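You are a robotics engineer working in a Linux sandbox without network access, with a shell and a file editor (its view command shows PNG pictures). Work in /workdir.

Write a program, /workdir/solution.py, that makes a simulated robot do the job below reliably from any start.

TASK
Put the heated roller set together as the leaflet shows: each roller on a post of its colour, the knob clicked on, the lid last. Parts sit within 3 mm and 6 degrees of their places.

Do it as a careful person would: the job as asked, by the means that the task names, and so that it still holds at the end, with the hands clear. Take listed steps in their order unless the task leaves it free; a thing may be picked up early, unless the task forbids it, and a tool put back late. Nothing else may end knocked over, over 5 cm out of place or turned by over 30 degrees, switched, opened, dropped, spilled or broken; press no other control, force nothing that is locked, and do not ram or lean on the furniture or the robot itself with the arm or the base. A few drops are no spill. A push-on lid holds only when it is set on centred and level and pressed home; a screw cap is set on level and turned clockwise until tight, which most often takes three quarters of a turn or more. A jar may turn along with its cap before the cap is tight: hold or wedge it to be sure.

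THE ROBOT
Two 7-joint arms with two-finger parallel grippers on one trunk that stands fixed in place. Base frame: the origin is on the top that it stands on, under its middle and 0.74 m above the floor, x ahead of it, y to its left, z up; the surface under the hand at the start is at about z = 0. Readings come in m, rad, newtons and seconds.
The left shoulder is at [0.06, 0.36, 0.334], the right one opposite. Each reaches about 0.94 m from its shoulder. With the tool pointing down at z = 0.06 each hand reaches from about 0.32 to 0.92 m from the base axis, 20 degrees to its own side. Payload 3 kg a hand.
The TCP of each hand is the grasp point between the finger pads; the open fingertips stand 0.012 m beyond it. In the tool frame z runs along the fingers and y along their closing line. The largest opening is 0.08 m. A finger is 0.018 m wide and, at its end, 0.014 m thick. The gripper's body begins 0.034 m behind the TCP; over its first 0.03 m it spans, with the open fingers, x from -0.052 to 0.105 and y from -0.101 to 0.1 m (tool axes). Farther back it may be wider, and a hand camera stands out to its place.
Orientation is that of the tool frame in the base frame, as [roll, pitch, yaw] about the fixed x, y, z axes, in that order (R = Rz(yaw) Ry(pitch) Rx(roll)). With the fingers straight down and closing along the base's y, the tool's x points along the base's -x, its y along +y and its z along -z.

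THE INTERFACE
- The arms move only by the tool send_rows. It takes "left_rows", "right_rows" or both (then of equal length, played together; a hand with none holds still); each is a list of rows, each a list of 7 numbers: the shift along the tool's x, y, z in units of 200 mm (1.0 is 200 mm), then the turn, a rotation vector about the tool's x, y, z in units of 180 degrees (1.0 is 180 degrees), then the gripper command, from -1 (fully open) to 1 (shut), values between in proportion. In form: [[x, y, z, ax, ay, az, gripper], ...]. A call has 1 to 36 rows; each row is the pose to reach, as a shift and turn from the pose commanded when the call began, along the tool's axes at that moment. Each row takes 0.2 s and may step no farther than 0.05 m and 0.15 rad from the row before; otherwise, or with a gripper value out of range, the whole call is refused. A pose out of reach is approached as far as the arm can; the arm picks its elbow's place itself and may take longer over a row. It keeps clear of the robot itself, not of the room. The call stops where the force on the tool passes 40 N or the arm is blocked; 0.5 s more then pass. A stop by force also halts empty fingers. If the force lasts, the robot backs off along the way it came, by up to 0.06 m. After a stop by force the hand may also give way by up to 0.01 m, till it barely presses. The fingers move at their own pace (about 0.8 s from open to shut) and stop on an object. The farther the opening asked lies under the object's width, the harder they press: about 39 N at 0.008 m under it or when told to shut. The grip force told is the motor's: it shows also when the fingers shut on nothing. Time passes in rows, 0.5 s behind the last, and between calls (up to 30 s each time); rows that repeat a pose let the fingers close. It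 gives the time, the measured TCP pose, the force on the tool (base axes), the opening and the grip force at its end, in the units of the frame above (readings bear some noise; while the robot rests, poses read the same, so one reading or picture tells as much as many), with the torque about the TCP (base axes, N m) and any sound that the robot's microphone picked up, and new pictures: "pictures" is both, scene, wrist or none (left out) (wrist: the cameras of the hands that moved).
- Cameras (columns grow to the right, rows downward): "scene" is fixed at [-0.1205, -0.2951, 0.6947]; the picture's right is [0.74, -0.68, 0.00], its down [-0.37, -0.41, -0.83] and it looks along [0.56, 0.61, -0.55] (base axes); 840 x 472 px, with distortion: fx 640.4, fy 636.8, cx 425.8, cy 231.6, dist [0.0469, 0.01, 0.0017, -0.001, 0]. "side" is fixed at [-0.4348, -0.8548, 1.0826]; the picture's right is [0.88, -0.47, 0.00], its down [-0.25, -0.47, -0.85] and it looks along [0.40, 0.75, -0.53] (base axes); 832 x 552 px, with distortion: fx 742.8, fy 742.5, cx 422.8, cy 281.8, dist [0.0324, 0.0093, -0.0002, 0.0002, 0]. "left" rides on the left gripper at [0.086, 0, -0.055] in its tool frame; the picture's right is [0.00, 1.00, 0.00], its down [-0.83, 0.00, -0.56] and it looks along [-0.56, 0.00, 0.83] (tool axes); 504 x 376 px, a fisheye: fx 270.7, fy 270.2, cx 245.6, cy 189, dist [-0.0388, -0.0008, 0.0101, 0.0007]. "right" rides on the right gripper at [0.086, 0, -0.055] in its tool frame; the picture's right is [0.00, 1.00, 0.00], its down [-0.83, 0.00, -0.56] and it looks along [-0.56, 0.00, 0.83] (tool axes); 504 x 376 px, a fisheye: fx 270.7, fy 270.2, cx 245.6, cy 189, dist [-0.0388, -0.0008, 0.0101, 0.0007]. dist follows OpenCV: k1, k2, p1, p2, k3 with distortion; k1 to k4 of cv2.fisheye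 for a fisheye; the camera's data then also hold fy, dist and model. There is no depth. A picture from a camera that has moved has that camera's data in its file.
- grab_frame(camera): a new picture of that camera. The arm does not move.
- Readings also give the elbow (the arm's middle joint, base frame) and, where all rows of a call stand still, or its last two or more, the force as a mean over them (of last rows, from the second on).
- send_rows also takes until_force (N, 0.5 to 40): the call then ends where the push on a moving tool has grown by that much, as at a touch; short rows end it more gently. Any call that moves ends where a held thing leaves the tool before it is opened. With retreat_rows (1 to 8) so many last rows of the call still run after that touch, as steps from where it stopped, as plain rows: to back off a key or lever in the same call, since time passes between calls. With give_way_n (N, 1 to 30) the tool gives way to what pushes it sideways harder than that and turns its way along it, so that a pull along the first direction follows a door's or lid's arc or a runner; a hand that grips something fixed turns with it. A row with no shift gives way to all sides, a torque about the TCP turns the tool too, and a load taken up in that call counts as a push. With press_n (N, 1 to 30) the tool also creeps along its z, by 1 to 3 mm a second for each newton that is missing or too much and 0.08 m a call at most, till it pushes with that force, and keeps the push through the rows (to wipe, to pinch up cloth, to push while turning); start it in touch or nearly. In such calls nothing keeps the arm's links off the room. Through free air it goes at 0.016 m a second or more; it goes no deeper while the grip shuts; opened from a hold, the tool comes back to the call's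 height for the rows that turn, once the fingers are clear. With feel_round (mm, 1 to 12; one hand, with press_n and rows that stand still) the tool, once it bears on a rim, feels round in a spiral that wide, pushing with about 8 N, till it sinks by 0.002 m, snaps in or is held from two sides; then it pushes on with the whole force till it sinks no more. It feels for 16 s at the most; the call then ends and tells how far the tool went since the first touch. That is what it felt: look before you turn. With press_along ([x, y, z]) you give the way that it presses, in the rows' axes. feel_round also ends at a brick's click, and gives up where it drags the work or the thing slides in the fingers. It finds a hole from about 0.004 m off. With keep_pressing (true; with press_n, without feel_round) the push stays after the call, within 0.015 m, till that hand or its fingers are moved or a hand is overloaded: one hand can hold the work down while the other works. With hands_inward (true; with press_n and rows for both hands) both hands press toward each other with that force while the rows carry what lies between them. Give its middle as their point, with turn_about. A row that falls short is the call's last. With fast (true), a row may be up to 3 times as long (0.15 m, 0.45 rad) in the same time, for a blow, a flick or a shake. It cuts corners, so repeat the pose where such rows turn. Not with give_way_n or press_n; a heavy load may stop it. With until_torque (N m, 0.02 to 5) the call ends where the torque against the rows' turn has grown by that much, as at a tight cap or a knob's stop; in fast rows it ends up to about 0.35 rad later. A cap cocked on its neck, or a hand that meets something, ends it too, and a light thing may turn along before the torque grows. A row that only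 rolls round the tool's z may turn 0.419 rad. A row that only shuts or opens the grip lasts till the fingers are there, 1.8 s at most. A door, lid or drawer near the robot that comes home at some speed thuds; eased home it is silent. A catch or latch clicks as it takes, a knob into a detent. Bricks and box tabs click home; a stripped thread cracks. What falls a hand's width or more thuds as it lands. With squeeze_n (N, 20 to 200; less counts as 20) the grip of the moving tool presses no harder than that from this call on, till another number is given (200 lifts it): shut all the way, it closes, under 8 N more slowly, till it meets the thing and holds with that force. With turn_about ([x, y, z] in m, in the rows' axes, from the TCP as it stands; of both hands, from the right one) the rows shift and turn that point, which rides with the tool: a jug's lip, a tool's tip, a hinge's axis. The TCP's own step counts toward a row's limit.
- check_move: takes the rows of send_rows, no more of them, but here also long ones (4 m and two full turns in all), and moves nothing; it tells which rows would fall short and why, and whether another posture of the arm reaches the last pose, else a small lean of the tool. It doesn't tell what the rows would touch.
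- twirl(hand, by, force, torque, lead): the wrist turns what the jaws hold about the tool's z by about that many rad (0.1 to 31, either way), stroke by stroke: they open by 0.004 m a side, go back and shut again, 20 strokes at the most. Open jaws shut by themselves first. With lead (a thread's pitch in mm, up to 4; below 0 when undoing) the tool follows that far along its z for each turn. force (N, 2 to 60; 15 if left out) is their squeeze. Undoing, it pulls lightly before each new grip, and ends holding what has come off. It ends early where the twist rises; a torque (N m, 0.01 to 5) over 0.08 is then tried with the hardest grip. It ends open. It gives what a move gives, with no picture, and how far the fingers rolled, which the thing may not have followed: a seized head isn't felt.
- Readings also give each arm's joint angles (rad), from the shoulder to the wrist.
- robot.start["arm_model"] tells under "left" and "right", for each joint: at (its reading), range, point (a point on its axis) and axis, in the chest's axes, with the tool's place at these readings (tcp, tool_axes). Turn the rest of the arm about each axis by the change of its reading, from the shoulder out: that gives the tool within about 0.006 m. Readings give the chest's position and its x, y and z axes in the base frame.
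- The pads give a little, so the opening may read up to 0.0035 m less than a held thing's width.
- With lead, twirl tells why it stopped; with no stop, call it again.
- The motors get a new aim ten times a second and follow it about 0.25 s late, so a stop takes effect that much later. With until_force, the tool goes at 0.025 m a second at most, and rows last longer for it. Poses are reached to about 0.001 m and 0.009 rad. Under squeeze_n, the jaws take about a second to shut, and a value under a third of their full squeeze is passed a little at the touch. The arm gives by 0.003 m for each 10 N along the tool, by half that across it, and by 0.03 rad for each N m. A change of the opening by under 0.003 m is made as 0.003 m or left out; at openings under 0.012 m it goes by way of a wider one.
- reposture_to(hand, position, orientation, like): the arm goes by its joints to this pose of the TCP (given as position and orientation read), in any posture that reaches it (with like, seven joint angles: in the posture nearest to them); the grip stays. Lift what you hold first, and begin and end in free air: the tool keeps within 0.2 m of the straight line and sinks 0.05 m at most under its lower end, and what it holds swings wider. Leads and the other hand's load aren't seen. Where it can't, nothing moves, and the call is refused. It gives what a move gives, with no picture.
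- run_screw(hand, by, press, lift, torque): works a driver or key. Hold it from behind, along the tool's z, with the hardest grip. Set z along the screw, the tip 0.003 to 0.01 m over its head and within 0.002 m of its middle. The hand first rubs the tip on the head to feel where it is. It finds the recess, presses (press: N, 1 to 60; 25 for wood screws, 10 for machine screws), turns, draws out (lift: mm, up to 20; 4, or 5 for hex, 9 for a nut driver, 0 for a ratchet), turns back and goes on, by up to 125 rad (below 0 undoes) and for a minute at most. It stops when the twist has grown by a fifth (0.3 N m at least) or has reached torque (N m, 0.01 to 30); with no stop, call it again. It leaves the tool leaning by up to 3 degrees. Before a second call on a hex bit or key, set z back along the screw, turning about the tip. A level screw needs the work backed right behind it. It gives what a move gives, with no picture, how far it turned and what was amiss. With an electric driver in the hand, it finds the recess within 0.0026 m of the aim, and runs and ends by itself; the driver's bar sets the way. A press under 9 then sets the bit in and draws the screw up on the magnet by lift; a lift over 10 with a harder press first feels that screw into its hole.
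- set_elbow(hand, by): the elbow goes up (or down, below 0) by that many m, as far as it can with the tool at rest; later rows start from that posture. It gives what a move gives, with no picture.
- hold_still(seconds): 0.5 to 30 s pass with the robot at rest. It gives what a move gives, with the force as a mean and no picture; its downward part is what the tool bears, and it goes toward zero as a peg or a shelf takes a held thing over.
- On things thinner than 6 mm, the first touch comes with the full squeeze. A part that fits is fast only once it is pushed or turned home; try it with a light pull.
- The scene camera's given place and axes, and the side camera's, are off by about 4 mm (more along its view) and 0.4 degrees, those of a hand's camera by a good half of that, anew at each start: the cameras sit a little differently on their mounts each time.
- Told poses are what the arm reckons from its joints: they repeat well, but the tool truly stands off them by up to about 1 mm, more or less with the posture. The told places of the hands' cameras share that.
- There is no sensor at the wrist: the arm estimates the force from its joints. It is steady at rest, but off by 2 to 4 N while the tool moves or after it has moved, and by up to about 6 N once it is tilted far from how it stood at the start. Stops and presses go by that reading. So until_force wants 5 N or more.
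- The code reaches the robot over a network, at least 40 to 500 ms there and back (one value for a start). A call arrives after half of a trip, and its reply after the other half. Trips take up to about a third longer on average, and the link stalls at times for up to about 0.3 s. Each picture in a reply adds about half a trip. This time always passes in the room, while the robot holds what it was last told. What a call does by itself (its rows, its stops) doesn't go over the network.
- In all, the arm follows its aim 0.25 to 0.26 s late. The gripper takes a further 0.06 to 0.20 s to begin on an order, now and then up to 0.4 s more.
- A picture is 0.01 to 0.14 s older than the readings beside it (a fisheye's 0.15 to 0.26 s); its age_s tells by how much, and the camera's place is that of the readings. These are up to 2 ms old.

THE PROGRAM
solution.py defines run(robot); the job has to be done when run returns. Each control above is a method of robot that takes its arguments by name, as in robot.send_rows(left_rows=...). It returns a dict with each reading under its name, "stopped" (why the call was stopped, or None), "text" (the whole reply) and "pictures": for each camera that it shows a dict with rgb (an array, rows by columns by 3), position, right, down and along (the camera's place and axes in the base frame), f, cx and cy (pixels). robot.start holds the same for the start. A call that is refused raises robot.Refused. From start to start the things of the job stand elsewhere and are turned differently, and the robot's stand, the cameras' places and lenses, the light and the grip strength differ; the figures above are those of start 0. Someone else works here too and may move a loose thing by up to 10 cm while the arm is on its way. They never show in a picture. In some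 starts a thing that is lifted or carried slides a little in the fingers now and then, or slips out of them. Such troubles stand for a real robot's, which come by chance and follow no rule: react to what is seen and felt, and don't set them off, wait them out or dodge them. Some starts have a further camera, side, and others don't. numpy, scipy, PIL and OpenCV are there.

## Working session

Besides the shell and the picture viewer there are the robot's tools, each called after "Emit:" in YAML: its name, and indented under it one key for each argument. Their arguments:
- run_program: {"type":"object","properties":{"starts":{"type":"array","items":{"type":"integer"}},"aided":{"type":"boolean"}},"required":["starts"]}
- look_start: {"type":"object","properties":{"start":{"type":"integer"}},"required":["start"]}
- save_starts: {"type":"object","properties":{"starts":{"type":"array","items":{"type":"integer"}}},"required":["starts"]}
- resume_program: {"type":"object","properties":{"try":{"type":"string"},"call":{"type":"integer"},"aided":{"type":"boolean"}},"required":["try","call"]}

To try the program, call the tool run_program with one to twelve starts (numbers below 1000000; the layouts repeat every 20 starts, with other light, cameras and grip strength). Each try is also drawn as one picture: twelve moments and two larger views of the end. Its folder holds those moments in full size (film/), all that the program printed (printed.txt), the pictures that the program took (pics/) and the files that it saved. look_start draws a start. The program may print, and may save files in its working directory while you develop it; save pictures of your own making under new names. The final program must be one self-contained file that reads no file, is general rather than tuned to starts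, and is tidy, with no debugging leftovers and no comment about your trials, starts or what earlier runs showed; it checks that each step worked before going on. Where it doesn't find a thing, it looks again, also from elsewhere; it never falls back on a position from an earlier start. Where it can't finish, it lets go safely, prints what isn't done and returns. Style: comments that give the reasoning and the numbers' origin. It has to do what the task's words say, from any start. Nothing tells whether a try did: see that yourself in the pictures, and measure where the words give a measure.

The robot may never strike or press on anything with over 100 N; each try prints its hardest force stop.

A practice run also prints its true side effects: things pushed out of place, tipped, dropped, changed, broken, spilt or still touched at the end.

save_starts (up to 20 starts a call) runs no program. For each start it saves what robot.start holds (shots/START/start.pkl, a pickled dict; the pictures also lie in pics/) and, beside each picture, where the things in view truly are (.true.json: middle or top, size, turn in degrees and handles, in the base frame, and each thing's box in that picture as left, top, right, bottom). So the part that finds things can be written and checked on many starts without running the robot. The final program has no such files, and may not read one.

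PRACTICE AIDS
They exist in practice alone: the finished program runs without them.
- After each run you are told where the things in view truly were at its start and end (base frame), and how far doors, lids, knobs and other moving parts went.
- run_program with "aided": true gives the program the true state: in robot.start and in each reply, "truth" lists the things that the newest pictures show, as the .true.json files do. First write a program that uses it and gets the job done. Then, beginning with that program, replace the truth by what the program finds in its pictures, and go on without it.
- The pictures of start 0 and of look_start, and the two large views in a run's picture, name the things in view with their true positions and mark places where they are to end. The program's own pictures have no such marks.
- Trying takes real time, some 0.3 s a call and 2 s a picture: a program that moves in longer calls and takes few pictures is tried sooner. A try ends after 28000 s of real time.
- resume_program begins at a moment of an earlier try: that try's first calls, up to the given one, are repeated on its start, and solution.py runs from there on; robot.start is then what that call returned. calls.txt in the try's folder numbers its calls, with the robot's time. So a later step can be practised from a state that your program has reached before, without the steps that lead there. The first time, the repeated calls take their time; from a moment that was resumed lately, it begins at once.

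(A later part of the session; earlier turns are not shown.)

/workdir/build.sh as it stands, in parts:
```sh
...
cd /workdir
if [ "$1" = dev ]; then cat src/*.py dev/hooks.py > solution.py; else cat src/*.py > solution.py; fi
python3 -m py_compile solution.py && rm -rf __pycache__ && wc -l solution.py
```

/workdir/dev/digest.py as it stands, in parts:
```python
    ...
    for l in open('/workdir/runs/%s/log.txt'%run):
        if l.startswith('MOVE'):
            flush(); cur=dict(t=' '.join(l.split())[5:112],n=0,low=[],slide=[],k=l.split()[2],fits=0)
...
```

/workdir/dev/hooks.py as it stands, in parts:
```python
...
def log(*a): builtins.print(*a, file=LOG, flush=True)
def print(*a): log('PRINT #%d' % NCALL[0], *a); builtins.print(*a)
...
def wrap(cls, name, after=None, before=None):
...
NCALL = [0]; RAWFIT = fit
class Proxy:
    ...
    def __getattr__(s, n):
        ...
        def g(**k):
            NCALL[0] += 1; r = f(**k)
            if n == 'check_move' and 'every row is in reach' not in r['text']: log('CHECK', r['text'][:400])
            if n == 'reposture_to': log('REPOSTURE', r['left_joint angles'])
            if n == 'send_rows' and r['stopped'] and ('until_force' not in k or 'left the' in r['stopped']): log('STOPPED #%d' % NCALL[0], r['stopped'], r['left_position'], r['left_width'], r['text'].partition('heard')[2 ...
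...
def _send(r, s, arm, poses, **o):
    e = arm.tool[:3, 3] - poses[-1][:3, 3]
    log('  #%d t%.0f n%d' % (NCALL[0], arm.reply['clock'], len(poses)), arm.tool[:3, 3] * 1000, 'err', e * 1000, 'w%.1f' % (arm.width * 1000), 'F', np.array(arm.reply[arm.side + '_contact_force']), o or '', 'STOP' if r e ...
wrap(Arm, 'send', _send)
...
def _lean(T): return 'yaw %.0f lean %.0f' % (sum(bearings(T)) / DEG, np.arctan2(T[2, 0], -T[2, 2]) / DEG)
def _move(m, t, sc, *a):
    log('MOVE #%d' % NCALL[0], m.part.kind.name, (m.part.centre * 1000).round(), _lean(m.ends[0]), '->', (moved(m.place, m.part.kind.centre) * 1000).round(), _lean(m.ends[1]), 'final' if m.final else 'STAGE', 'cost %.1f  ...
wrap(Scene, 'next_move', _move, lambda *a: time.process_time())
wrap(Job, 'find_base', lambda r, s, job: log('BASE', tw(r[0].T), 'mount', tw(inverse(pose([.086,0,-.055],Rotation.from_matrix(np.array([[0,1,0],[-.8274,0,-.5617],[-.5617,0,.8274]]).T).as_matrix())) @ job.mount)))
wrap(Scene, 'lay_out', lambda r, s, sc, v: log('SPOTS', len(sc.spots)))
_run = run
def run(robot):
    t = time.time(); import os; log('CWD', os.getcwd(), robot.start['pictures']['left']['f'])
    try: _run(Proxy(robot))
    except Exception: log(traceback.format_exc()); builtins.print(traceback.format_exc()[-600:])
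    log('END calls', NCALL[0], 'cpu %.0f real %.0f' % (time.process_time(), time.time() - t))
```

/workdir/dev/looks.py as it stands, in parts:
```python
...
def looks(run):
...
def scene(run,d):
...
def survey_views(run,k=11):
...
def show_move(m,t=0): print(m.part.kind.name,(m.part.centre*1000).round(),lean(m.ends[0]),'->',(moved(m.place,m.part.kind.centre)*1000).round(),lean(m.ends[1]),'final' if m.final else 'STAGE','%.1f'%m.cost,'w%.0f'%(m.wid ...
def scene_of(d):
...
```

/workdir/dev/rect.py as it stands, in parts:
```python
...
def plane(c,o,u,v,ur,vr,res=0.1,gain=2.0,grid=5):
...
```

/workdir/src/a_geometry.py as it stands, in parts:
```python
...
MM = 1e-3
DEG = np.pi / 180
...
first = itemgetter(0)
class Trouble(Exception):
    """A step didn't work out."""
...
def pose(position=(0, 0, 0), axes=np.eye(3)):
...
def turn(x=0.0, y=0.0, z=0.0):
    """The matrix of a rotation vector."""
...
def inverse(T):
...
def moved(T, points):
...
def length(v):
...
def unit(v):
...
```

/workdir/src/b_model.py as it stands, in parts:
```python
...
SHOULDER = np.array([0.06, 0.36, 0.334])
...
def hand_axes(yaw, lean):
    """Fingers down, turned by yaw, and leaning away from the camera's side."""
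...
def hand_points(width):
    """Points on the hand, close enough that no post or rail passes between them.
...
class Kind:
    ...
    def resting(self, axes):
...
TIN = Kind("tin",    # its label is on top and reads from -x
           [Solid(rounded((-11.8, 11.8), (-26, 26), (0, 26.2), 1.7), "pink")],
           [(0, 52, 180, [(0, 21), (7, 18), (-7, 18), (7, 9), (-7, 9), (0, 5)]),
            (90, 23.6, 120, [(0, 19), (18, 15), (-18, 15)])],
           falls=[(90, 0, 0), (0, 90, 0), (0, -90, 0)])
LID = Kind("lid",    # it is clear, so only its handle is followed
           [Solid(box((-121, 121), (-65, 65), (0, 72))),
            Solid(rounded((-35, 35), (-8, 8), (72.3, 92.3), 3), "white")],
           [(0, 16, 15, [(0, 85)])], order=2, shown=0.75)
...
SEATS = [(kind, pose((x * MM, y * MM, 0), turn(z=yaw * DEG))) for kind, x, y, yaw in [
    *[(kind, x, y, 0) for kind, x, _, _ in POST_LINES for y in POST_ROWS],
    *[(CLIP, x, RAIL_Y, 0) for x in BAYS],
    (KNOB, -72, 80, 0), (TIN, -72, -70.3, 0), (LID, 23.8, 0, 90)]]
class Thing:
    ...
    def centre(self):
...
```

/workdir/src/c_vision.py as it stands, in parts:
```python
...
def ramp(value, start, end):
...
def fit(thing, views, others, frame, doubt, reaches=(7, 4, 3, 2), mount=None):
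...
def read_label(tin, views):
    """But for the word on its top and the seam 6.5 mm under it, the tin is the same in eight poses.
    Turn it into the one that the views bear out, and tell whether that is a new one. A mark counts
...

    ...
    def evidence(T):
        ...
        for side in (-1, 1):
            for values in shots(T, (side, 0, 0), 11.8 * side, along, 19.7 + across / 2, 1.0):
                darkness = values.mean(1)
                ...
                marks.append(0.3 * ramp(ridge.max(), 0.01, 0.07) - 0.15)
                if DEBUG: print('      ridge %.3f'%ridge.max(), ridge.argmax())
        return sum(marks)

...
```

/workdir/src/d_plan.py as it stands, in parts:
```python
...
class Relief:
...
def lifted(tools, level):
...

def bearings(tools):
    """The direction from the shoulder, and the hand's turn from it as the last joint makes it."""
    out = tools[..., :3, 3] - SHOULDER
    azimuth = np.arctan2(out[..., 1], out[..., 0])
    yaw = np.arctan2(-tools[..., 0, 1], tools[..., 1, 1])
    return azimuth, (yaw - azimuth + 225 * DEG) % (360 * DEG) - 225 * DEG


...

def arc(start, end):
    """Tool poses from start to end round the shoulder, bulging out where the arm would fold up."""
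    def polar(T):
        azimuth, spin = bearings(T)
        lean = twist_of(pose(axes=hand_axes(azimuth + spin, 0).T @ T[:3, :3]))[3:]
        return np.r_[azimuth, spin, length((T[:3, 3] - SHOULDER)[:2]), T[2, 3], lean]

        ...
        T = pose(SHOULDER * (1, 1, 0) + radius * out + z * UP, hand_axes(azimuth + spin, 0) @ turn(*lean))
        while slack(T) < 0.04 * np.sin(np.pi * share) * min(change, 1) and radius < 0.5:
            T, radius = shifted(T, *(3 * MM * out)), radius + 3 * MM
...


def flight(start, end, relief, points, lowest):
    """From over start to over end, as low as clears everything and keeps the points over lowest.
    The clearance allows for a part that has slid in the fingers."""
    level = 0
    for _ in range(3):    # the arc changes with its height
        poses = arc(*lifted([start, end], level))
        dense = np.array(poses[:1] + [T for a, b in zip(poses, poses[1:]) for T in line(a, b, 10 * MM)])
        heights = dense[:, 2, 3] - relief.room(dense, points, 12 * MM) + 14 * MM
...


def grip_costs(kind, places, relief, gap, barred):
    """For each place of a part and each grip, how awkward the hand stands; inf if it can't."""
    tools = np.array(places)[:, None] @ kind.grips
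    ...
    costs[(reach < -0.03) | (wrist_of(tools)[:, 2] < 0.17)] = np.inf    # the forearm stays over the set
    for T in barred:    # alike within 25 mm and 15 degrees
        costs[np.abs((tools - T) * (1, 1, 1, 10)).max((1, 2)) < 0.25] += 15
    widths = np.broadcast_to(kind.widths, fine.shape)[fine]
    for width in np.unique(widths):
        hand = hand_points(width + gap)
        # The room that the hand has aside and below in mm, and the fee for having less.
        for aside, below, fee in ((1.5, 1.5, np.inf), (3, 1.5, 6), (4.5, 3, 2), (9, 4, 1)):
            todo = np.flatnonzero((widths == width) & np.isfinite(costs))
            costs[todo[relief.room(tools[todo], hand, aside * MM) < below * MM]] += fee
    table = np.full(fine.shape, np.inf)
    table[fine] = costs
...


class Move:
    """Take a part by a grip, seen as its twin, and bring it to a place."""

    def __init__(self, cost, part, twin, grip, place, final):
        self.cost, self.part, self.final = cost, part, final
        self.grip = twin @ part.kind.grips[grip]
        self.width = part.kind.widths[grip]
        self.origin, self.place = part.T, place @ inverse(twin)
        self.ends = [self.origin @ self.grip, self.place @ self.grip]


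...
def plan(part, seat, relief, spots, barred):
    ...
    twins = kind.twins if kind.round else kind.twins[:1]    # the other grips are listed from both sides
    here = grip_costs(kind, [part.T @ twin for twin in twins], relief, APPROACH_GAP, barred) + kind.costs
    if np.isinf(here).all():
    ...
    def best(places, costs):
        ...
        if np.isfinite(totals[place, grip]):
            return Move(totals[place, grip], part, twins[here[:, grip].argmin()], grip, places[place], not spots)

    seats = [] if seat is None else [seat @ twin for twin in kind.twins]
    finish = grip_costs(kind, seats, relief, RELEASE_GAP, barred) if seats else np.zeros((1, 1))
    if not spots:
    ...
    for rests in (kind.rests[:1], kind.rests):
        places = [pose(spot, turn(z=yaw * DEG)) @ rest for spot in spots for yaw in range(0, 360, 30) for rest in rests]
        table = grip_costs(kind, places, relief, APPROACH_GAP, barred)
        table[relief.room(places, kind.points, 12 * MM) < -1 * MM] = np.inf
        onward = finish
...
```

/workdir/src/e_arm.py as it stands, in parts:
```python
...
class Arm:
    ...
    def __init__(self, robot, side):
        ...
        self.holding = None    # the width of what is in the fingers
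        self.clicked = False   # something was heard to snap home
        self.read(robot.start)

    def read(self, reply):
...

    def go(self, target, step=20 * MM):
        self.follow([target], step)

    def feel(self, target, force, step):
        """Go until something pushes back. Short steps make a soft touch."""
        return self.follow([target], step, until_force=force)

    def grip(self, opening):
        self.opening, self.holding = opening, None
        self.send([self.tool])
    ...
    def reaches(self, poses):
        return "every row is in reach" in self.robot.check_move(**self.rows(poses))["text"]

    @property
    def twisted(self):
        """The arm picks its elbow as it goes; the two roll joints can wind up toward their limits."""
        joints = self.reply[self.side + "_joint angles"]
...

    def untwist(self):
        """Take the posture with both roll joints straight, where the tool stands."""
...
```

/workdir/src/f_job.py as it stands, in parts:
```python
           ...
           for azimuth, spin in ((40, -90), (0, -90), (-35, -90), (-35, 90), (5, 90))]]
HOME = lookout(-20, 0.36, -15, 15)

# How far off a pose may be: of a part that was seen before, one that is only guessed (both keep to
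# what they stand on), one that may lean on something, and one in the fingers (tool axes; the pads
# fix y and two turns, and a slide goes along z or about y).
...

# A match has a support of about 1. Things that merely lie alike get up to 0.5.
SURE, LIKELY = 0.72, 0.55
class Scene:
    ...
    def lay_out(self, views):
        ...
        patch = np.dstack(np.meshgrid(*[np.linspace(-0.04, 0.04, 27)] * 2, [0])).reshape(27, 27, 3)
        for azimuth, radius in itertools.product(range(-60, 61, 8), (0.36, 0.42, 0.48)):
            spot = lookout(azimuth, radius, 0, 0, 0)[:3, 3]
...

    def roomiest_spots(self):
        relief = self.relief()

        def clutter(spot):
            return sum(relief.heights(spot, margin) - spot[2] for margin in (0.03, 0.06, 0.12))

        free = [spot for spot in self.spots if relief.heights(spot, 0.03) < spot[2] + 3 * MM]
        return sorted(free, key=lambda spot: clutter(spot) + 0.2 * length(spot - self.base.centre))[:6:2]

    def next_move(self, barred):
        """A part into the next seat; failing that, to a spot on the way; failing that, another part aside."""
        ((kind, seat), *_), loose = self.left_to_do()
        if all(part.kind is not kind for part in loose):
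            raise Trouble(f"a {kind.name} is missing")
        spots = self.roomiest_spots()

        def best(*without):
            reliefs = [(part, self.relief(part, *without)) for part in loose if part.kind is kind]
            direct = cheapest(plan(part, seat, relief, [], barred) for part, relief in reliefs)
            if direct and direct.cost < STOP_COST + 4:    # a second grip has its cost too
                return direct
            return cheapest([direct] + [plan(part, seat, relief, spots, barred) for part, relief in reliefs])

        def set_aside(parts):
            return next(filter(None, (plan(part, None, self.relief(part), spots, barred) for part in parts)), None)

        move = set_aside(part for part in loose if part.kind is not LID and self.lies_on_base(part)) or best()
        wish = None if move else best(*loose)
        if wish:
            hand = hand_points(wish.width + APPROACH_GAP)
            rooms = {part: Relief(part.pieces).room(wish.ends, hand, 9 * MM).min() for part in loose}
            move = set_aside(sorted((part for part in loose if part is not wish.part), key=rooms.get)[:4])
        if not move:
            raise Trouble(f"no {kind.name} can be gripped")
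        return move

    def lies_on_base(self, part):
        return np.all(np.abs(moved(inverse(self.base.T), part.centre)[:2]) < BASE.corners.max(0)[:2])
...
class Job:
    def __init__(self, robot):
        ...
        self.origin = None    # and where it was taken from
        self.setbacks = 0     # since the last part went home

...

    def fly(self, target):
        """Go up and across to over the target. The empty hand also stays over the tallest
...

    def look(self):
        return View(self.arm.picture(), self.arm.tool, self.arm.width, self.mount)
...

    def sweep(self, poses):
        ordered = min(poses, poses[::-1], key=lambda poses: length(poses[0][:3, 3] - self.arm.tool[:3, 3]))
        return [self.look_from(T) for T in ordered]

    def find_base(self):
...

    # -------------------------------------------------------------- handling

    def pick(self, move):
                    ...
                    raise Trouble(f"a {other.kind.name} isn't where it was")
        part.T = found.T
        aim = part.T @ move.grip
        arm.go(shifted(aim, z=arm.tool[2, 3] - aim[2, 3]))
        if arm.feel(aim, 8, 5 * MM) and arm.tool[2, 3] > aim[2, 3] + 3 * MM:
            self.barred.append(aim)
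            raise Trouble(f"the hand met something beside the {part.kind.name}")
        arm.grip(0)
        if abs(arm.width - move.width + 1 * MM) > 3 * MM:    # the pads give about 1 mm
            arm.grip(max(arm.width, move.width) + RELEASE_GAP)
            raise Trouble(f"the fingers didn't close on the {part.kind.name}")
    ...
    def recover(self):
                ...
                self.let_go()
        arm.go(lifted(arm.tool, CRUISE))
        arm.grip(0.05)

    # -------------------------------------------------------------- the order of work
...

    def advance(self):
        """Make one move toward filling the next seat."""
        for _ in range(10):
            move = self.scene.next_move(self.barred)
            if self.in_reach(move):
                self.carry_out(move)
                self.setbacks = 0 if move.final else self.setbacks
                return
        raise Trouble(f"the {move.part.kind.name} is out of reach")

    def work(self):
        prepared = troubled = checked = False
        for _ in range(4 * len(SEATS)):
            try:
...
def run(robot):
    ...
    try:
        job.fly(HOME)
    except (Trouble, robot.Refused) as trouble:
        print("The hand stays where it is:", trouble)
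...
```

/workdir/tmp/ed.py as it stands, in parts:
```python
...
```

```bash
cd /workdir; cp -r src tmp/src_022; python3 - <<'EOF'
import sys; sys.path.insert(0,'tmp')
from ed import sub
V='src/c_vision.py'; P='src/d_plan.py'; A='src/e_arm.py'; J='src/f_job.py'
sub(V,"                if DEBUG: print('      ridge %.3f'%ridge.max(), ridge.argmax())\n","")
sub(V,"19.7 + across / 2","19.4 + across / 2")
sub(V,"the seam 6.5 mm under it","the seam 6.8 mm under it")

sub(P,'''def bearings(tools):
    """The direction from the shoulder, and the hand's turn from it as the last joint makes it."""
    out = tools[..., :3, 3] - SHOULDER
    azimuth = np.arctan2(out[..., 1], out[..., 0])
    yaw = np.arctan2(-tools[..., 0, 1], tools[..., 1, 1])
    return azimuth, (yaw - azimuth + 225 * DEG) % (360 * DEG) - 225 * DEG
''','''def bend(tools):
    """How the wrist is bent in the arm's upright plane, and how far the hand leans out of that plane.
    The elbow is 0.327 m from the shoulder and 0.393 m from the wrist, 12 degrees off the forearm's axis."""
    out, along = wrist_of(tools) - SHOULDER, tools[..., :3, 2]
    distance, ahead = length(out), unit(out * (1, 1, 0))
    corner = np.arccos(np.clip((distance ** 2 + 0.393 ** 2 - 0.327 ** 2) / (2 * 0.393 * distance), -1, 1))
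    forearm = np.arcsin(out[..., 2] / distance) - corner - 12 * DEG
    return forearm - np.arctan2(along[..., 2], (along * ahead).sum(-1)), np.arcsin(np.cross(ahead, along)[..., 2])


def bearings(tools, flipped=False):
    """The direction from the shoulder, and the hand's turn from it as the last joint makes it.
    That joint's range is centred on -45 degrees, or half a turn on with the wrist flipped."""
    out = tools[..., :3, 3] - SHOULDER
    azimuth = np.arctan2(out[..., 1], out[..., 0])
    yaw = np.arctan2(-tools[..., 0, 1], tools[..., 1, 1])
    least = (-45 if flipped else -225) * DEG
    return azimuth, (yaw - azimuth - least) % (360 * DEG) + least
''')
sub(P,'''def arc(start, end):
    """Tool poses from start to end round the shoulder, bulging out where the arm would fold up."""
    def polar(T):
        azimuth, spin = bearings(T)
''','''def arc(start, end, flipped):
    """Tool poses from start to end round the shoulder, bulging out where the arm would fold up."""
    def polar(T):
        azimuth, spin = bearings(T, flipped)
''')
sub(P,"while slack(T) < 0.04 * np.sin(np.pi * share) * min(change, 1) and radius < 0.5:","while not flipped and slack(T) < 0.04 * np.sin(np.pi * share) * min(change, 1) and radius < 0.5:")
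sub(P,'''def flight(start, end, relief, points, lowest):
    """From over start to over end, as low as clears everything and keeps the points over lowest.
    The clearance allows for a part that has slid in the fingers."""
    level = 0
    for _ in range(3):    # the arc changes with its height
        poses = arc(*lifted([start, end], level))
''','''def flight(start, end, flipped, relief, width, load=None):
    """From over start to over end, as low as clears everything, with room for a load (points in the
    tool's frame) that has slid. The empty hand also stays over a roller that someone puts on the deck."""
    points, lowest = (hand_points(width), 0.115) if load is None else (np.vstack([hand_points(width), load]), 0)
    level = 0
    for _ in range(3):    # the arc changes with its height
        poses = arc(*lifted([start, end], level), flipped)
''')
sub(P,'''def grip_costs(kind, places, relief, gap, barred):
''','''def crowding(tools, opening, relief):
    """The fee for how little room the hand has aside and below at these poses; inf if it doesn't fit."""
    fees, hand = np.zeros(len(tools)), hand_points(opening)
    for aside, below, fee in ((1.5, 1.5, np.inf), (3, 1.5, 6), (4.5, 3, 2), (9, 4, 1)):
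        todo = np.flatnonzero(np.isfinite(fees))
        fees[todo[relief.room(tools[todo], hand, aside * MM) < below * MM]] += fee
    return fees


def mistrust(tools, barred):
    """The fee for poses within 25 mm and 15 degrees of ones that didn't work out."""
    return sum(15 * (np.abs((tools - T) * (1, 1, 1, 10)).max((1, 2)) < 0.25) for T in barred)


def grip_costs(kind, places, relief, gap, barred):
''')
sub(P,'''    for T in barred:    # alike within 25 mm and 15 degrees
        costs[np.abs((tools - T) * (1, 1, 1, 10)).max((1, 2)) < 0.25] += 15
    widths = np.broadcast_to(kind.widths, fine.shape)[fine]
    for width in np.unique(widths):
        hand = hand_points(width + gap)
        # The room that the hand has aside and below in mm, and the fee for having less.
        for aside, below, fee in ((1.5, 1.5, np.inf), (3, 1.5, 6), (4.5, 3, 2), (9, 4, 1)):
            todo = np.flatnonzero((widths == width) & np.isfinite(costs))
            costs[todo[relief.room(tools[todo], hand, aside * MM) < below * MM]] += fee
''','''    # The wrist bends back by 33 degrees at most, and a lean to the side winds it up.
    back, aside = bend(tools)
    costs += 8 * ramp(back, -25 * DEG, -40 * DEG) + np.abs(aside) / (20 * DEG) + mistrust(tools, barred)
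    widths = np.broadcast_to(kind.widths, fine.shape)[fine]
    for width in np.unique(widths):
        todo = (widths == width) & np.isfinite(costs)
        costs[todo] += crowding(tools[todo], width + gap, relief)
''')
sub(P,'''    """Take a part by a grip, seen as its twin, and bring it to a place."""

    def __init__(self, cost, part, twin, grip, place, final):
        self.cost, self.part, self.final = cost, part, final
        self.grip = twin @ part.kind.grips[grip]
        self.width = part.kind.widths[grip]
        self.origin, self.place = part.T, place @ inverse(twin)
        self.ends = [self.origin @ self.grip, self.place @ self.grip]
''','''    """Take a part by a grip (the tool's pose in its frame) and bring it to a place."""

    def __init__(self, part, grip, width, place, cost=0, final=False, rough=False):
        self.part, self.grip, self.width, self.place = part, grip, width, place
        self.cost, self.final, self.rough = cost, final, rough
        self.ends = [part.T @ grip, place @ grip]
''')
sub(P,'''            return Move(totals[place, grip], part, twins[here[:, grip].argmin()], grip, places[place], not spots)
''','''            twin = twins[here[:, grip].argmin()]
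            return Move(part, twin @ kind.grips[grip], kind.widths[grip], places[place] @ inverse(twin),
                        totals[place, grip], final=not spots)
''')
s=open(P).read()
s+='''

def rough_grips(part, relief, barred):
    """Grips and their widths on the top of a part from any side, however it lies, best first.
    The fingers turn it square as they shut, so they only serve to get it into the open."""
    corners = moved(part.T, part.kind.corners) - part.centre
    top = Relief(part.pieces).heights(part.centre, 6 * MM)
    point = np.r_[part.centre[:2], max(top - 4 * MM, part.centre[2] + corners[:, 2].min() + 17 * MM)]
    grips, leans = [], np.arange(-30, 51, 5)
    for yaw in np.arange(0, 360, 15) * DEG:
        tools = np.array([pose(point, hand_axes(yaw, lean * DEG)) for lean in leans])
        width = 2 * np.abs(corners @ tools[0, :3, 1]).max()
        costs = width / 0.01 + np.abs(leans) / 20 + mistrust(tools, barred)
        costs += crowding(tools, width + APPROACH_GAP, relief)
        grips += [(cost, inverse(part.T) @ T, width) for cost, T in zip(costs, tools)
                  if np.isfinite(cost) and width + APPROACH_GAP < 0.08]
    return [(grip, width) for _, grip, width in sorted(grips, key=first)]


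def rough_moves(part, grip, width, relief, spot):
    """Moves by that grip to the spot, with any turn, and with the part as it lay or a little tipped."""
    for tip, yaw in itertools.product((0, 10, -10), range(0, 360, 30)):
        axes = turn(z=yaw * DEG) @ (part.T @ grip)[:3, :3] @ turn(y=tip * DEG) @ grip[:3, :3].T
        move = Move(part, grip, width, pose(spot) @ part.kind.resting(axes), rough=True)
        if relief.room(move.ends[1:], hand_points(width + APPROACH_GAP), 9 * MM)[0] > -3 * MM:
            yield move
'''
open(P,'w').write(s)

sub(A,'''        self.clicked = False   # something was heard to snap home
''','''        self.clicked = False   # something was heard to snap home
        self.flipped = False   # the wrist is turned over
''')
sub(A,'''    def go(self, target, step=20 * MM):
        self.follow([target], step)
''','''    def go(self, target, step=20 * MM):
        self.follow([target], step)

    def travel(self, poses):
        """Rise to the first pose in a call of its own, since the arm cuts corners, and follow the others."""
        if poses[0][2, 3] > self.tool[2, 3] + 3 * MM:
            self.go(poses[0])
        self.follow(poses[1:])
''')
sub(A,'''        return "every row is in reach" in self.robot.check_move(**self.rows(poses))["text"]
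''','''        try:
            return "every row is in reach" in self.robot.check_move(**self.rows(poses))["text"]
        except self.robot.Refused:    # too many turns
            return False
''')
s=open(A).read()
s=s[:s.index('    def untwist(self):')]+'''    def reposture(self, target, flipped):
        """Go to the target with both roll joints straight, or with the forearm rolled nearly half a turn."""
        like = [0.2, 0, 2.3, 2.7, -0.4, 0] if flipped else [-0.5, 0, 2.75, 0, 0.85, 0]
        self.read(self.robot.reposture_to(
            hand=self.side, position=target[:3, 3].tolist(),
            orientation=Rotation.from_matrix(target[:3, :3]).as_euler("xyz").tolist(),
            like=[-float(bearings(target)[0]), *like]))
        self.flipped = flipped
'''
open(A,'w').write(s)

sub(J,'''HOME = lookout(-20, 0.36, -15, 15)
''','''HOME = lookout(-20, 0.36, -15, 15)
# With the wrist flipped, the upright hand gets 0.1 m nearer to the shoulder, but it can't rise far.
FLIPPED_HOME = lookout(-30, 0.33, 180, 12, 0.15)
''')
sub(J,"(0.36, 0.42, 0.48)):","SPOT_RADII):")
sub(J,'''# A match has a support''','''SPOT_RADII = (0.36, 0.46, 0.56)    # from the shoulder: the farther out, the more the hand can lean back

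# A match has a support''')
s=open(J).read()
a=s.index('    def roomiest_spots(self):'); b=s.index('    def lies_on_base(self, part):')
s=s[:a]+'''    def roomiest_spots(self):
        """The best free spot at each distance from the shoulder."""
        relief = self.relief()

        def clutter(spot):
            near = sum(relief.heights(spot, margin) - spot[2] for margin in (0.03, 0.06, 0.12))
            return near + 0.2 * length(spot - self.base.centre)

        free = [spot for spot in self.spots if relief.heights(spot, 0.03) < spot[2] + 3 * MM]
        rings = [[spot for spot in free if abs(length((spot - SHOULDER)[:2]) - radius) < MM] for radius in SPOT_RADII]
        return [min(ring, key=clutter) for ring in rings if ring]

    def wanted(self):
        """The parts to go on with, and their seat. What has come down on the base goes first, to no seat."""
        ((kind, seat), *_), loose = self.left_to_do()
        strays = [part for part in loose if part.kind is not LID and self.lies_on_base(part)]
        parts = [part for part in loose if part.kind is kind]
        if not parts:
            raise Trouble(f"a {kind.name} is missing")
        return (strays, None) if strays else (parts, seat)

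    def next_move(self, barred):
        """A part into the next seat; failing that, to a spot on the way; failing that, a neighbour aside."""
        (parts, seat), spots = self.wanted(), self.roomiest_spots()
        reliefs = [(part, self.relief(part)) for part in parts]
        move = cheapest(plan(part, seat, relief, [], barred) for part, relief in reliefs)
        if not move or move.cost > STOP_COST + 4:    # a second grip has its cost too
            move = cheapest([move] + [plan(part, seat, relief, spots, barred) for part, relief in reliefs])
        gaps = {other: length(other.centre - parts[0].centre) for other in self.left_to_do()[1]
                if other not in parts and other.kind is not LID}
        for other in sorted(gaps, key=gaps.get):
            if not move and gaps[other] < 0.12:    # within the hand's span
                move = plan(other, None, self.relief(other), spots, barred)
        return move

'''+s[b:]
a=s.index('    def fly(self, target):'); b=s.index('    def look(self):')
s=s[:a]+'''    def route(self, target):
        """The way up and across to over the target."""
        arm = self.arm
        relief = self.scene.relief(self.part) if self.scene else Relief([])
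        load = moved(self.held, self.part.kind.points) if self.part else None
        return flight(arm.tool, target, arm.flipped, relief, arm.width, load)

    def fly(self, target):
        self.arm.travel(self.route(target))

    def go_home(self, flipped=False):
        """Go home and take a fresh posture. That swings the hand, so it is done over the open
        table or, where a twisted arm can't get there, from as high up as it gets."""
        arm = self.arm
        home = FLIPPED_HOME if arm.flipped else HOME
        routes = [self.route(home) + [home]] + [[lifted(arm.tool, z)] * 2 for z in (0.24, 0.2, 0.16, 0.12)]
        route = next(filter(arm.reaches, routes), None)
        if not route:
            raise Trouble("the hand can't rise")
        arm.travel(route)
        arm.reposture(FLIPPED_HOME if flipped else HOME, flipped)

'''+s[b:]
a=s.index('    def untwist(self):'); b=s.index('    # -------------------------------------------------------------- handling')
s=s[:a]+'''    def reaches(self, move, relief, whole=True):
        """Ask the arm about the way to the part, and on to its place, and up from there."""
        arm, (pick, put) = self.arm, move.ends
        poses = flight(arm.tool, pick, arm.flipped, relief, move.width) + [pick]
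        if whole:
            load = moved(inverse(move.grip), move.part.kind.points)
            poses += flight(pick, put, arm.flipped, relief, move.width, load) + [put]
        return arm.reaches(poses + [lifted(poses[-1], 0.13)])

    def regular_move(self):
        """The planner's best move that the arm agrees to."""
        for _ in range(6):
            move = self.scene.next_move(self.barred)
            if not move:
                return None
            relief = self.scene.relief(move.part)
            for afresh in (self.arm.twisted, True):
                if afresh:
                    self.go_home()
                if self.reaches(move, relief):
                    return move
            self.barred.append(move.ends[self.reaches(move, relief, whole=False)])

    def rough_move(self):
        """Any way to get a wanted part into the open, in either posture."""
        for flipped in (False, True):
            self.go_home(flipped)
            for part, spot in itertools.product(self.scene.wanted()[0], self.scene.roomiest_spots()[:1]):
                relief = self.scene.relief(part)
                for grip, width in rough_grips(part, relief, self.barred):
                    if self.reaches(Move(part, grip, width, part.T), relief, whole=False):
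                        for move in rough_moves(part, grip, width, relief, spot):
                            if self.reaches(move, relief):
                                return move
        raise Trouble(f"no {self.scene.wanted()[0][0].kind.name} can be gripped")

'''+s[b:]
open(J,'w').write(s)
sub(J,'''    def sweep(self, poses):
''','''    def sweep(self, poses):
        if self.arm.twisted:
            self.go_home()
''')
sub(J,'''        part.T = found.T
        aim = part.T @ move.grip
''','''        part.T = found.T
        if part.kind is TIN and read_label(part, [view]):
            raise Trouble("the tin has its label on another side")
        aim = part.T @ move.grip
''')
sub(J,'''        if abs(arm.width - move.width + 1 * MM) > 3 * MM:    # the pads give about 1 mm
''','''        if not (8 * MM if move.rough else move.width - 4 * MM) < arm.width < move.width + 2 * MM:    # the pads give
''')
sub(J,'''        arm.go(lifted(arm.tool, CRUISE))
        arm.grip(0.05)
''','''        self.go_home()
        arm.grip(0.05)
''')
s=open(J).read()
a=s.index('    def advance(self):'); b=s.index('    def work(self):')
s=s[:a]+'''    def advance(self):
        """Make one move toward filling the next seat. What goes wrong twice running is then tried otherwise."""
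        move = self.regular_move() or self.rough_move()
        try:
            self.carry_out(move)
        except Trouble:
            self.barred += move.ends[:1] if self.setbacks else []
            raise
        self.setbacks = 0

'''+s[b:]
open(J,'w').write(s)
sub(J,"self.setbacks = 0     # since the last part went home","self.setbacks = 0     # since the last move that went well")
sub(J,"for _ in range(4 * len(SEATS)):","for _ in range(6 * len(SEATS)):")
sub(J,"        job.fly(HOME)\n","        job.go_home()\n")
EOF
cat dev/t_plan.py; grep -n "origin" src/*.py | head
```

```text
exec(open('/workdir/dev/looks.py').read())
V,b=survey_views('017_start1')
sc=Scene(b); t=time.time(); print(sc.update(V,SURE),time.time()-t); sc.lay_out(V); print(len(sc.spots))
sc.clicked=True
while sc.left_to_do()[0]:
    t=time.time(); m=sc.next_move([]); show_move(m,time.time()-t); m.part.T=m.place
src/f_job.py:213:        self.origin = None    # and where it was taken from
src/f_job.py:361:        self.part, self.held, self.origin = part, twist(off) @ inverse(move.grip), part.T
src/f_job.py:456:            origin, self.origin = self.origin, None
src/f_job.py:460:            elif origin is None:
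src/f_job.py:465:                self.fly(origin @ inverse(self.held))
src/f_job.py:466:                self.set_down(origin)
```

```bash
cd /workdir; python3 - <<'EOF'
import sys; sys.path.insert(0,'tmp')
from ed import sub
H='dev/hooks.py'
sub(H,"def _move(m, t, sc, *a):\n","def _move(m, t, sc, *a):\n    if not m: return log('MOVE-NONE #%d' % NCALL[0])\n")
sub(H,"wrap(Scene, 'next_move', _move, lambda *a: time.process_time())","wrap(Scene, 'next_move', _move, lambda *a: time.process_time())\nwrap(Job, 'rough_move', lambda m, t, job: (log('ROUGH flipped', job.arm.flipped), _move(m, t, job.scene)), lambda *a: time.process_time())")
sub(H,"log('CHECK', r['text'][:400])","log('  CHECK', r['text'].partition('(row')[2][:110])")
sub(H,"o or '', 'STOP' if r else ''","'q', np.array(arm.reply[arm.side + '_joint angles'][2:]), o or '', 'STOP' if r else ''")
sub(H,"log('REPOSTURE', r","log('  REPOSTURE', r")
s=open('dev/hooks.py').read()
s=s.replace("_run = run\n","""import os
START = int(os.getcwd().rpartition('start')[2]) if 'start' in os.getcwd() else 0
RNG = np.random.default_rng(START)
DROPS = {1: (('purple', 'teal', 'orange'), .3, 4), 2: (('clip',), .5, 4), 3: (('knob', 'tin'), .5, 4), 4: (('lid',), .7, 2)}.get(START // 1000)
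_fly = Job.fly; NDROP = [0]
def fly(job, target):
    caller = traceback.extract_stack()[-2].name
    if not (DROPS and job.part and caller == 'carry_out' and job.part.kind.name.split()[0] in DROPS[0] and NDROP[0] < DROPS[2] and RNG.random() < DROPS[1]):
        return _fly(job, target)
    NDROP[0] += 1; arm = job.arm; route = job.route(target)
    up = line(arm.tool, route[0], .02); on = [T for a, b in zip(route, route[1:]) for T in line(a, b, .03)]
    if RNG.random() < .35: poses, k = up, min(len(up) - 1, 1)
    else:
        arm.go(route[0]); k = RNG.integers(len(on))
        if k > 20: arm.send(on[:k - 10]); on, k = on[k - 10:], 10
        poses = on[:k + 4]
    rows = arm.rows(poses)
    for row in rows['left_rows'][k:]: row[6] = float(np.clip(1 - (arm.width + .008) / .04, -1, 1))
    arm.read(job.robot.send_rows(**rows))
    log('DROP #%d' % NCALL[0], job.part.kind.name, 'at', poses[min(k + 1, len(poses) - 1)][:3, 3] * 1000, _lean(arm.tool), arm.reply['text'].partition('heard')[2][:20].strip())
    arm.holding = None; arm.send([arm.tool] * 3) if False else None
    arm.opening = arm.width; arm.send([arm.tool] * 3); arm.opening = 0
    raise Trouble('the part slipped out of the fingers')
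Job.fly = fly
_advance = Job.advance
class Done(BaseException): pass
def advance(job):
    if DROPS and START < 4000:
        seats, loose = job.scene.left_to_do()
        if not any(k.name.split()[0] in DROPS[0] for k, _ in seats) and len(job.scene.parts) == 19 and not any(job.scene.lies_on_base(p) for p in loose):
            job.survey()
            if not any(k.name.split()[0] in DROPS[0] for k, _ in job.scene.left_to_do()[0]): raise Done
    _advance(job)
Job.advance = advance
_run = run
""").replace("    except Exception: log(","    except Done: print('STAGE DONE, drops', NDROP[0])\n    except Exception: log(")
open('dev/hooks.py','w').write(s)
sub('dev/digest.py',"'CHECK',","'DROP','ROUGH',")
sub('dev/digest.py',"        if l.startswith('MOVE'):","        if l.startswith('MOVE-'): print(l.strip())\n        elif l.startswith('MOVE'):")
EOF
python3 dev/t_plan.py; cat tmp/t_det.py
```

```text
True 29.113609552383423
29
purple roller [441. 320.  44.] yaw -23 lean -0 -> [465. 588.  84.] yaw 45 lean 0 final 0.1 w35 [ 0.  0. 57.] 2.9s
purple roller [441. 182.  44.] yaw -35 lean -0 -> [465. 541.  84.] yaw 45 lean 0 final 1.1 w35 [ 0.  0. 57.] 2.2s
purple roller [297. 251.  44.] yaw -29 lean 20 -> [465. 494.  84.] yaw 60 lean 20 final 3.7 w35 [ 2. -1. 61.] 1.7s
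purple roller [225. 182.  44.] yaw -45 lean 25 -> [465. 447.  84.] yaw 60 lean 25 final 4.2 w35 [ 1. -1. 57.] 1.4s
teal roller [441. 251.  44.] yaw -30 lean -0 -> [422. 588.  84.] yaw 30 lean 0 final 0.0 w29 [ 0.  0. 57.] 2.7s
teal roller [369. 251.  44.] yaw -36 lean -0 -> [422. 541.  84.] yaw 45 lean 0 final 3.7 w29 [ 0.  0. 57.] 2.1s
teal roller [297. 182.  44.] yaw -45 lean 10 -> [422. 494.  84.] yaw 30 lean 10 final 9.6 w29 [ 0. -0. 57.] 1.7s
teal roller [225. 320.  44.] yaw -32 lean 40 -> [422. 447.  84.] yaw -30 lean 40 final 17.8 w29 [ 4. -4. 59.] 1.9s
orange roller [369. 182.  44.] yaw -49 lean -0 -> [384. 588.  84.] yaw -15 lean -0 final 0.1 w24 [ 0.  0. 57.] 2.7s
orange roller [369. 320.  44.] yaw -13 lean 10 -> [384. 541.  84.] yaw 30 lean 10 final 1.4 w24 [ 1. -0. 57.] 2.0s
orange roller [297. 320.  44.] yaw -4 lean 25 -> [384. 494.  84.] yaw 30 lean 25 final 3.3 w24 [ 2. -0. 57.] 1.6s
orange roller [225. 251.  44.] yaw -29 lean 30 -> [384. 447.  84.] yaw 15 lean 30 final 5.6 w24 [ 1. -2. 56.] 1.3s
clip [241. 590.  37.] yaw 90 lean 15 -> [470. 399.  77.] yaw -0 lean 15 final 5.0 w19 [-2.  0. 50.] 1.5s
clip [241. 530.  37.] yaw 91 lean 30 -> [343.  -2.  24.] yaw -60 lean 30 STAGE 13.4 w19 [ 2.  0. 45.] 6.7s
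clip [343.  -2.  24.] yaw -60 lean 5 -> [440. 399.  77.] yaw -0 lean 5 final 1.2 w19 [ 0.  0. 46.] 1.4s
clip [241. 470.  37.] yaw 91 lean 40 -> [343.  -2.  24.] yaw -60 lean 40 STAGE 17.9 w19 [ 3.  0. 45.] 4.8s
clip [343.  -2.  24.] yaw -60 lean 0 -> [410. 399.  77.] yaw -0 lean -0 final 1.5 w19 [ 0.  0. 50.] 1.3s
clip [240. 410.  37.] yaw 90 lean 45 -> [343.  -2.  24.] yaw -60 lean 45 STAGE 34.6 w19 [-6.  0. 51.] 3.0s
clip [343.  -2.  24.] yaw -60 lean 5 -> [380. 400.  77.] yaw -0 lean 5 final 1.2 w19 [-0.  0. 46.] 1.2s
knob [221. 765.  21.] yaw 10 lean -10 -> [328. 575.  61.] yaw -0 lean -10 final 4.3 w26 [-1. -0. 21.] 1.4s
tin [220. 680.  26.] yaw 2 lean -5 -> [343.  -2.  13.] yaw -60 lean -5 STAGE 14.8 w52 [-1.  0. 29.] 3.2s
tin [343.  -2.  13.] yaw -60 lean 10 -> [328. 425.  66.] yaw -0 lean 10 final 5.7 w52 [ 1.  0. 29.] 1.2s
lid [386. 727.  59.] yaw 0 lean -0 -> [424. 495.  99.] yaw 90 lean 0 final 0.8 w16 [ 0.  0. 89.] 1.1s
exec(open('/workdir/dev/looks.py').read())
L=truth_layout()
def report(sc):
    out=[]
    for p in sc.parts:
        q=min((q for q in L if q.kind is p.kind),key=lambda q:length(q.centre-p.centre))
        off=min((twist_of(inverse(q.T)@p.T@w) for w in p.kind.twins),key=lambda v:length(v[3:]))
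        e=length(q.centre-p.centre)*1000; a=length(off[3:5] if p.kind.round else off[3:])/DEG
        if e>2.5 or a>4: out.append('%s off %.1f mm %.0f deg %s'%(p.kind.name,e,a,(p.centre*1000).round()))
    return out,[k.name for k in KINDS.values() if sc.missing(k)]
for run in sys.argv[1:]:
    V,b=survey_views(run)
    sc=Scene(b); t=time.time(); ok=sc.update(V,SURE); t=time.time()-t
    print(run,ok,'%.0fs'%t,*report(sc)); sc.lay_out(V)
    t=time.time(); ok=sc.update(V[:4],SURE); t=time.time()-t
    print('   again',ok,'%.0fs'%t,*report(sc),flush=True)
```

```bash
cd /workdir; python3 - <<'EOF'
import sys; sys.path.insert(0,'tmp')
from ed import sub
P='src/d_plan.py'
sub(P,"def grip_costs(kind, places, relief, gap, barred):","def grip_costs(kind, places, relief, barred, seats=False):")
sub(P,'''    # The wrist bends back by 33 degrees at most, and a lean to the side winds it up.
    back, aside = bend(tools)
    costs += 8 * ramp(back, -25 * DEG, -40 * DEG) + np.abs(aside) / (20 * DEG) + mistrust(tools, barred)
''','''    # The wrist bends back by 33 degrees at most. Low over the table, a lean to the side winds it up.
    back, aside = bend(tools)
    costs += 8 * ramp(back, -27 * DEG, -40 * DEG) + (0 if seats else np.abs(aside) / (15 * DEG))
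    costs += mistrust(tools, barred)
''')
sub(P,"crowding(tools[todo], width + gap, relief)","crowding(tools[todo], width + (RELEASE_GAP if seats else APPROACH_GAP), relief)")
sub(P,"relief, APPROACH_GAP, barred) + kind.costs","relief, barred) + kind.costs")
sub(P,"grip_costs(kind, seats, relief, RELEASE_GAP, barred) if seats","grip_costs(kind, seats, relief, barred, seats=True) if seats")
sub(P,'''        places = [pose(spot, turn(z=yaw * DEG)) @ rest for spot in spots for yaw in range(0, 360, 30) for rest in rests]
        table = grip_costs(kind, places, relief, APPROACH_GAP, barred)
''','''        places = np.array([pose(spot, turn(z=bearings(pose(spot))[0] + yaw * DEG)) @ rest
                           for spot in spots for yaw in range(0, 360, 45) for rest in rests])
        table = grip_costs(kind, places, relief, barred) + 3 * length(places[:, None, :3, 3] - part.centre)
''')
sub(P,"if not move or move.cost > STOP_COST + 4","") if 0 else None
sub('src/f_job.py',"move.cost > STOP_COST + 4:    # a second grip has its cost too","move.cost > STOP_COST + 5:    # a second grip has its cost too")
EOF
cat > dev/t_plan.py <<'EOF'
exec(open('/workdir/dev/looks.py').read())
sc=scene_of([d for d in looks(sys.argv[1]) if d['stage']=='pick'][0])
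V,b=survey_views(sys.argv[1]); sc.spots=[]; sc.fixed=sc.fixed[:2]; sc.lay_out(V); print(len(sc.spots))
sc.clicked=True
while sc.left_to_do()[0]:
    t=time.time(); m=sc.next_move([]); show_move(m,time.time()-t); m.part.T=m.place
EOF
python3 dev/t_plan.py 022_start37
```

```text
29
purple roller [441. 320.  45.] yaw -26 lean -0 -> [465. 588.  85.] yaw 45 lean 0 final 0.1 w35 [ 0.  0. 57.] 3.2s
purple roller [441. 182.  45.] yaw -47 lean -0 -> [465. 541.  85.] yaw 45 lean 0 final 1.1 w35 [ 0.  0. 57.] 2.3s
purple roller [297. 251.  45.] yaw -31 lean 20 -> [465. 494.  85.] yaw -45 lean 20 final 2.6 w35 [ 1. -1. 57.] 1.7s
purple roller [225. 182.  45.] yaw -42 lean 25 -> [465. 447.  85.] yaw -45 lean 25 final 3.8 w35 [ 3. -1. 60.] 1.4s
teal roller [441. 251.  45.] yaw -24 lean -0 -> [422. 588.  85.] yaw 30 lean 0 final 0.0 w29 [ 0.  0. 57.] 2.7s
teal roller [369. 251.  45.] yaw -42 lean -0 -> [422. 541.  85.] yaw 45 lean 0 final 1.7 w29 [ 0.  0. 57.] 2.1s
teal roller [297. 182.  45.] yaw -44 lean 5 -> [422. 494.  85.] yaw 45 lean 5 final 4.9 w29 [ 0. -0. 57.] 1.7s
teal roller [225. 320.  45.] yaw -32 lean 40 -> [422. 447.  85.] yaw -30 lean 40 final 17.0 w29 [ 4. -4. 59.] 1.8s
orange roller [369. 182.  45.] yaw -29 lean 5 -> [384. 588.  84.] yaw 15 lean 5 final 0.1 w24 [ 0. -0. 57.] 2.8s
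orange roller [369. 320.  45.] yaw -8 lean 10 -> [384. 541.  85.] yaw 15 lean 10 final 1.3 w24 [ 1. -0. 57.] 2.1s
orange roller [297. 320.  45.] yaw -13 lean 25 -> [384. 494.  85.] yaw -0 lean 25 final 3.1 w24 [ 2. -0. 57.] 1.7s
orange roller [225. 251.  45.] yaw -39 lean 30 -> [384. 447.  85.] yaw -0 lean 30 final 5.6 w24 [ 1. -1. 56.] 1.4s
clip [242. 590.  37.] yaw 97 lean 15 -> [470. 400.  77.] yaw -0 lean 15 final 5.2 w19 [ 2.  0. 50.] 1.6s
clip [241. 530.  37.] yaw 92 lean 25 -> [440. 400.  77.] yaw -0 lean 25 final 14.5 w19 [ 2.  0. 49.] 6.0s
clip [241. 470.  37.] yaw 92 lean 40 -> [398. 237.  37.] yaw -20 lean 40 STAGE 19.9 w19 [ 3.  0. 45.] 3.9s
clip [398. 237.  37.] yaw -20 lean 0 -> [410. 400.  77.] yaw -0 lean -0 final 1.5 w19 [ 0.  0. 50.] 1.3s
clip [240. 410.  37.] yaw 91 lean 55 -> [343.  -2.  23.] yaw -52 lean 55 STAGE 35.5 w19 [ 7.  0. 47.] 2.6s
clip [343.  -2.  23.] yaw -52 lean 5 -> [380. 400.  77.] yaw -0 lean 5 final 1.1 w19 [ 0.  0. 46.] 1.2s
knob [220. 765.  21.] yaw -3 lean -10 -> [328. 575.  61.] yaw -0 lean -10 final 4.3 w26 [-1.  0. 21.] 1.4s
tin [219. 680.  26.] yaw 1 lean -5 -> [398. 237.  27.] yaw -20 lean -5 STAGE 17.6 w52 [-1.  0. 29.] 2.6s
tin [398. 237.  27.] yaw -20 lean 10 -> [328. 425.  67.] yaw -0 lean 10 final 5.6 w52 [ 1.  0. 29.] 1.1s
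lid [385. 727.  59.] yaw -0 lean -0 -> [424. 495. 100.] yaw 90 lean 0 final 0.8 w16 [ 0.  0. 89.] 1.1s
```

```bash
cd /workdir; cat > dev/t_plan.py <<'EOF'
exec(open('/workdir/dev/looks.py').read())
sc=scene_of([d for d in looks(sys.argv[1]) if d['stage']=='pick'][0])
V,b=survey_views(sys.argv[1]); sc.spots=[]; sc.fixed=sc.fixed[:2]; sc.lay_out(V); print(len(sc.spots))
sc.clicked=True
while sc.left_to_do()[0]:
    t=time.time(); m=sc.next_move([]); t=time.time()-t
    E=np.array(m.ends); r=sc.relief(m.part)
    if m.cost>4:
        show_move(m,t)
        print('      crowd',crowding(E[:1],m.width+APPROACH_GAP,r),crowding(E[1:],m.width+(RELEASE_GAP if m.final else APPROACH_GAP),r),'slack',(np.min([slack(lifted(E, level)) for level in np.linspace(0, CRUISE, 7)], axis=0)*1000).round(),'bend',(np.array(bend(E))/DEG).round().tolist())
    m.part.T=m.place
EOF
python3 dev/t_plan.py 022_start37 & python3 dev/t_plan.py 022_start40 > tmp/o.txt; wait; cat tmp/o.txt
```

```text
29
teal roller [297. 182.  45.] yaw -44 lean 5 -> [422. 494.  85.] yaw 45 lean 5 final 4.9 w29 [ 0. -0. 57.] 1.7s
      crowd [0.] [3.] slack [ 5. 93.] bend [[15.0, 27.0], [1.0, -2.0]]
teal roller [225. 320.  45.] yaw -32 lean 40 -> [422. 447.  85.] yaw -30 lean 40 final 17.0 w29 [ 4. -4. 59.] 1.8s
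      crowd [1.] [9.] slack [ 14. 187.] bend [[50.0, 63.0], [6.0, 19.0]]
orange roller [225. 251.  45.] yaw -39 lean 30 -> [384. 447.  85.] yaw -0 lean 30 final 5.6 w24 [ 1. -1. 56.] 1.3s
      crowd [0.] [1.] slack [  5. 140.] bend [[42.0, 56.0], [2.0, 5.0]]
clip [242. 590.  37.] yaw 97 lean 15 -> [470. 400.  77.] yaw -0 lean 15 final 5.2 w19 [ 2.  0. 50.] 1.5s
      crowd [0.] [3.] slack [ 26. 160.] bend [[22.0, 42.0], [-9.0, 1.0]]
clip [241. 530.  37.] yaw 92 lean 25 -> [440. 400.  77.] yaw -0 lean 25 final 14.5 w19 [ 2.  0. 49.] 5.9s
      crowd [0.] [9.] slack [ 10. 169.] bend [[29.0, 53.0], [-14.0, 2.0]]
clip [241. 470.  37.] yaw 92 lean 40 -> [398. 237.  37.] yaw -20 lean 40 STAGE 19.9 w19 [ 3.  0. 45.] 4.1s
      crowd [0.] [0.] slack [  6. 206.] bend [[39.0, 64.0], [-22.0, -0.0]]
clip [240. 410.  37.] yaw 91 lean 55 -> [343.  -2.  23.] yaw -52 lean 55 STAGE 35.5 w19 [ 7.  0. 47.] 2.7s
      crowd [9.] [0.] slack [ 1. 86.] bend [[48.0, 93.0], [-28.0, -0.0]]
knob [220. 765.  21.] yaw -3 lean -10 -> [328. 575.  61.] yaw -0 lean -10 final 4.3 w26 [-1.  0. 21.] 1.3s
      crowd [1.] [0.] slack [115.   7.] bend [[7.0, -2.0], [-10.0, -7.0]]
tin [219. 680.  26.] yaw 1 lean -5 -> [398. 237.  27.] yaw -20 lean -5 STAGE 17.6 w52 [-1.  0. 29.] 2.6s
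      crowd [0.] [0.] slack [40. 32.] bend [[2.0, -2.0], [-4.0, -0.0]]
tin [398. 237.  27.] yaw -20 lean 10 -> [328. 425.  67.] yaw -0 lean 10 final 5.6 w52 [ 1.  0. 29.] 1.2s
      crowd [0.] [3.] slack [89.  3.] bend [[21.0, 23.0], [0.0, 2.0]]
30
teal roller [297. 182.  45.] yaw -43 lean 5 -> [422. 494.  84.] yaw 45 lean 5 final 4.9 w29 [ 0. -0. 57.] 1.7s
      crowd [0.] [3.] slack [ 5. 93.] bend [[14.0, 27.0], [1.0, -2.0]]
teal roller [226. 320.  44.] yaw -42 lean 40 -> [422. 447.  84.] yaw 0 lean 40 final 16.6 w29 [ 3. -4. 59.] 1.8s
      crowd [0.] [9.] slack [  8. 218.] bend [[49.0, 71.0], [9.0, 6.0]]
orange roller [226. 251.  45.] yaw -28 lean 30 -> [384. 447.  84.] yaw 0 lean 30 final 5.6 w24 [ 1. -1. 56.] 1.3s
      crowd [0.] [1.] slack [  6. 140.] bend [[42.0, 56.0], [-2.0, 5.0]]
clip [240. 590.  36.] yaw 90 lean 15 -> [469. 400.  77.] yaw 0 lean 15 final 5.0 w19 [-2.  0. 50.] 1.5s
      crowd [0.] [3.] slack [ 30. 160.] bend [[23.0, 42.0], [-8.0, 1.0]]
clip [241. 530.  36.] yaw 91 lean 20 -> [439. 400.  77.] yaw 0 lean 20 final 15.2 w19 [ 3.  0. 53.] 5.8s
      crowd [0.] [3.] slack [ -4. 150.] bend [[25.0, 47.0], [-12.0, 2.0]]
clip [240. 470.  36.] yaw 91 lean 40 -> [398. 237.  37.] yaw -20 lean 40 STAGE 19.9 w19 [ 3.  0. 45.] 4.3s
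      crowd [0.] [0.] slack [  6. 206.] bend [[39.0, 64.0], [-22.0, -0.0]]
clip [241. 410.  37.] yaw 91 lean 60 -> [343.  -2.  23.] yaw -52 lean 60 STAGE 32.0 w19 [-7.  0. 49.] 2.6s
      crowd [3.] [0.] slack [12. 69.] bend [[53.0, 99.0], [-29.0, 0.0]]
knob [220. 765.  20.] yaw 11 lean -15 -> [328. 575.  61.] yaw -30 lean -15 final 4.1 w26 [-2. -1. 21.] 1.4s
      crowd [0.] [1.] slack [99. 18.] bend [[-0.0, 4.0], [-13.0, -15.0]]
tin [219. 680.  26.] yaw 2 lean -5 -> [398. 237.  27.] yaw -20 lean -5 STAGE 17.5 w52 [-1.  0. 29.] 2.6s
      crowd [0.] [0.] slack [39. 32.] bend [[2.0, -3.0], [-4.0, -0.0]]
tin [398. 237.  27.] yaw -20 lean 10 -> [328. 425.  66.] yaw 0 lean 10 final 5.6 w52 [ 1.  0. 29.] 1.1s
      crowd [0.] [3.] slack [89.  4.] bend [[21.0, 23.0], [-0.0, 2.0]]
```

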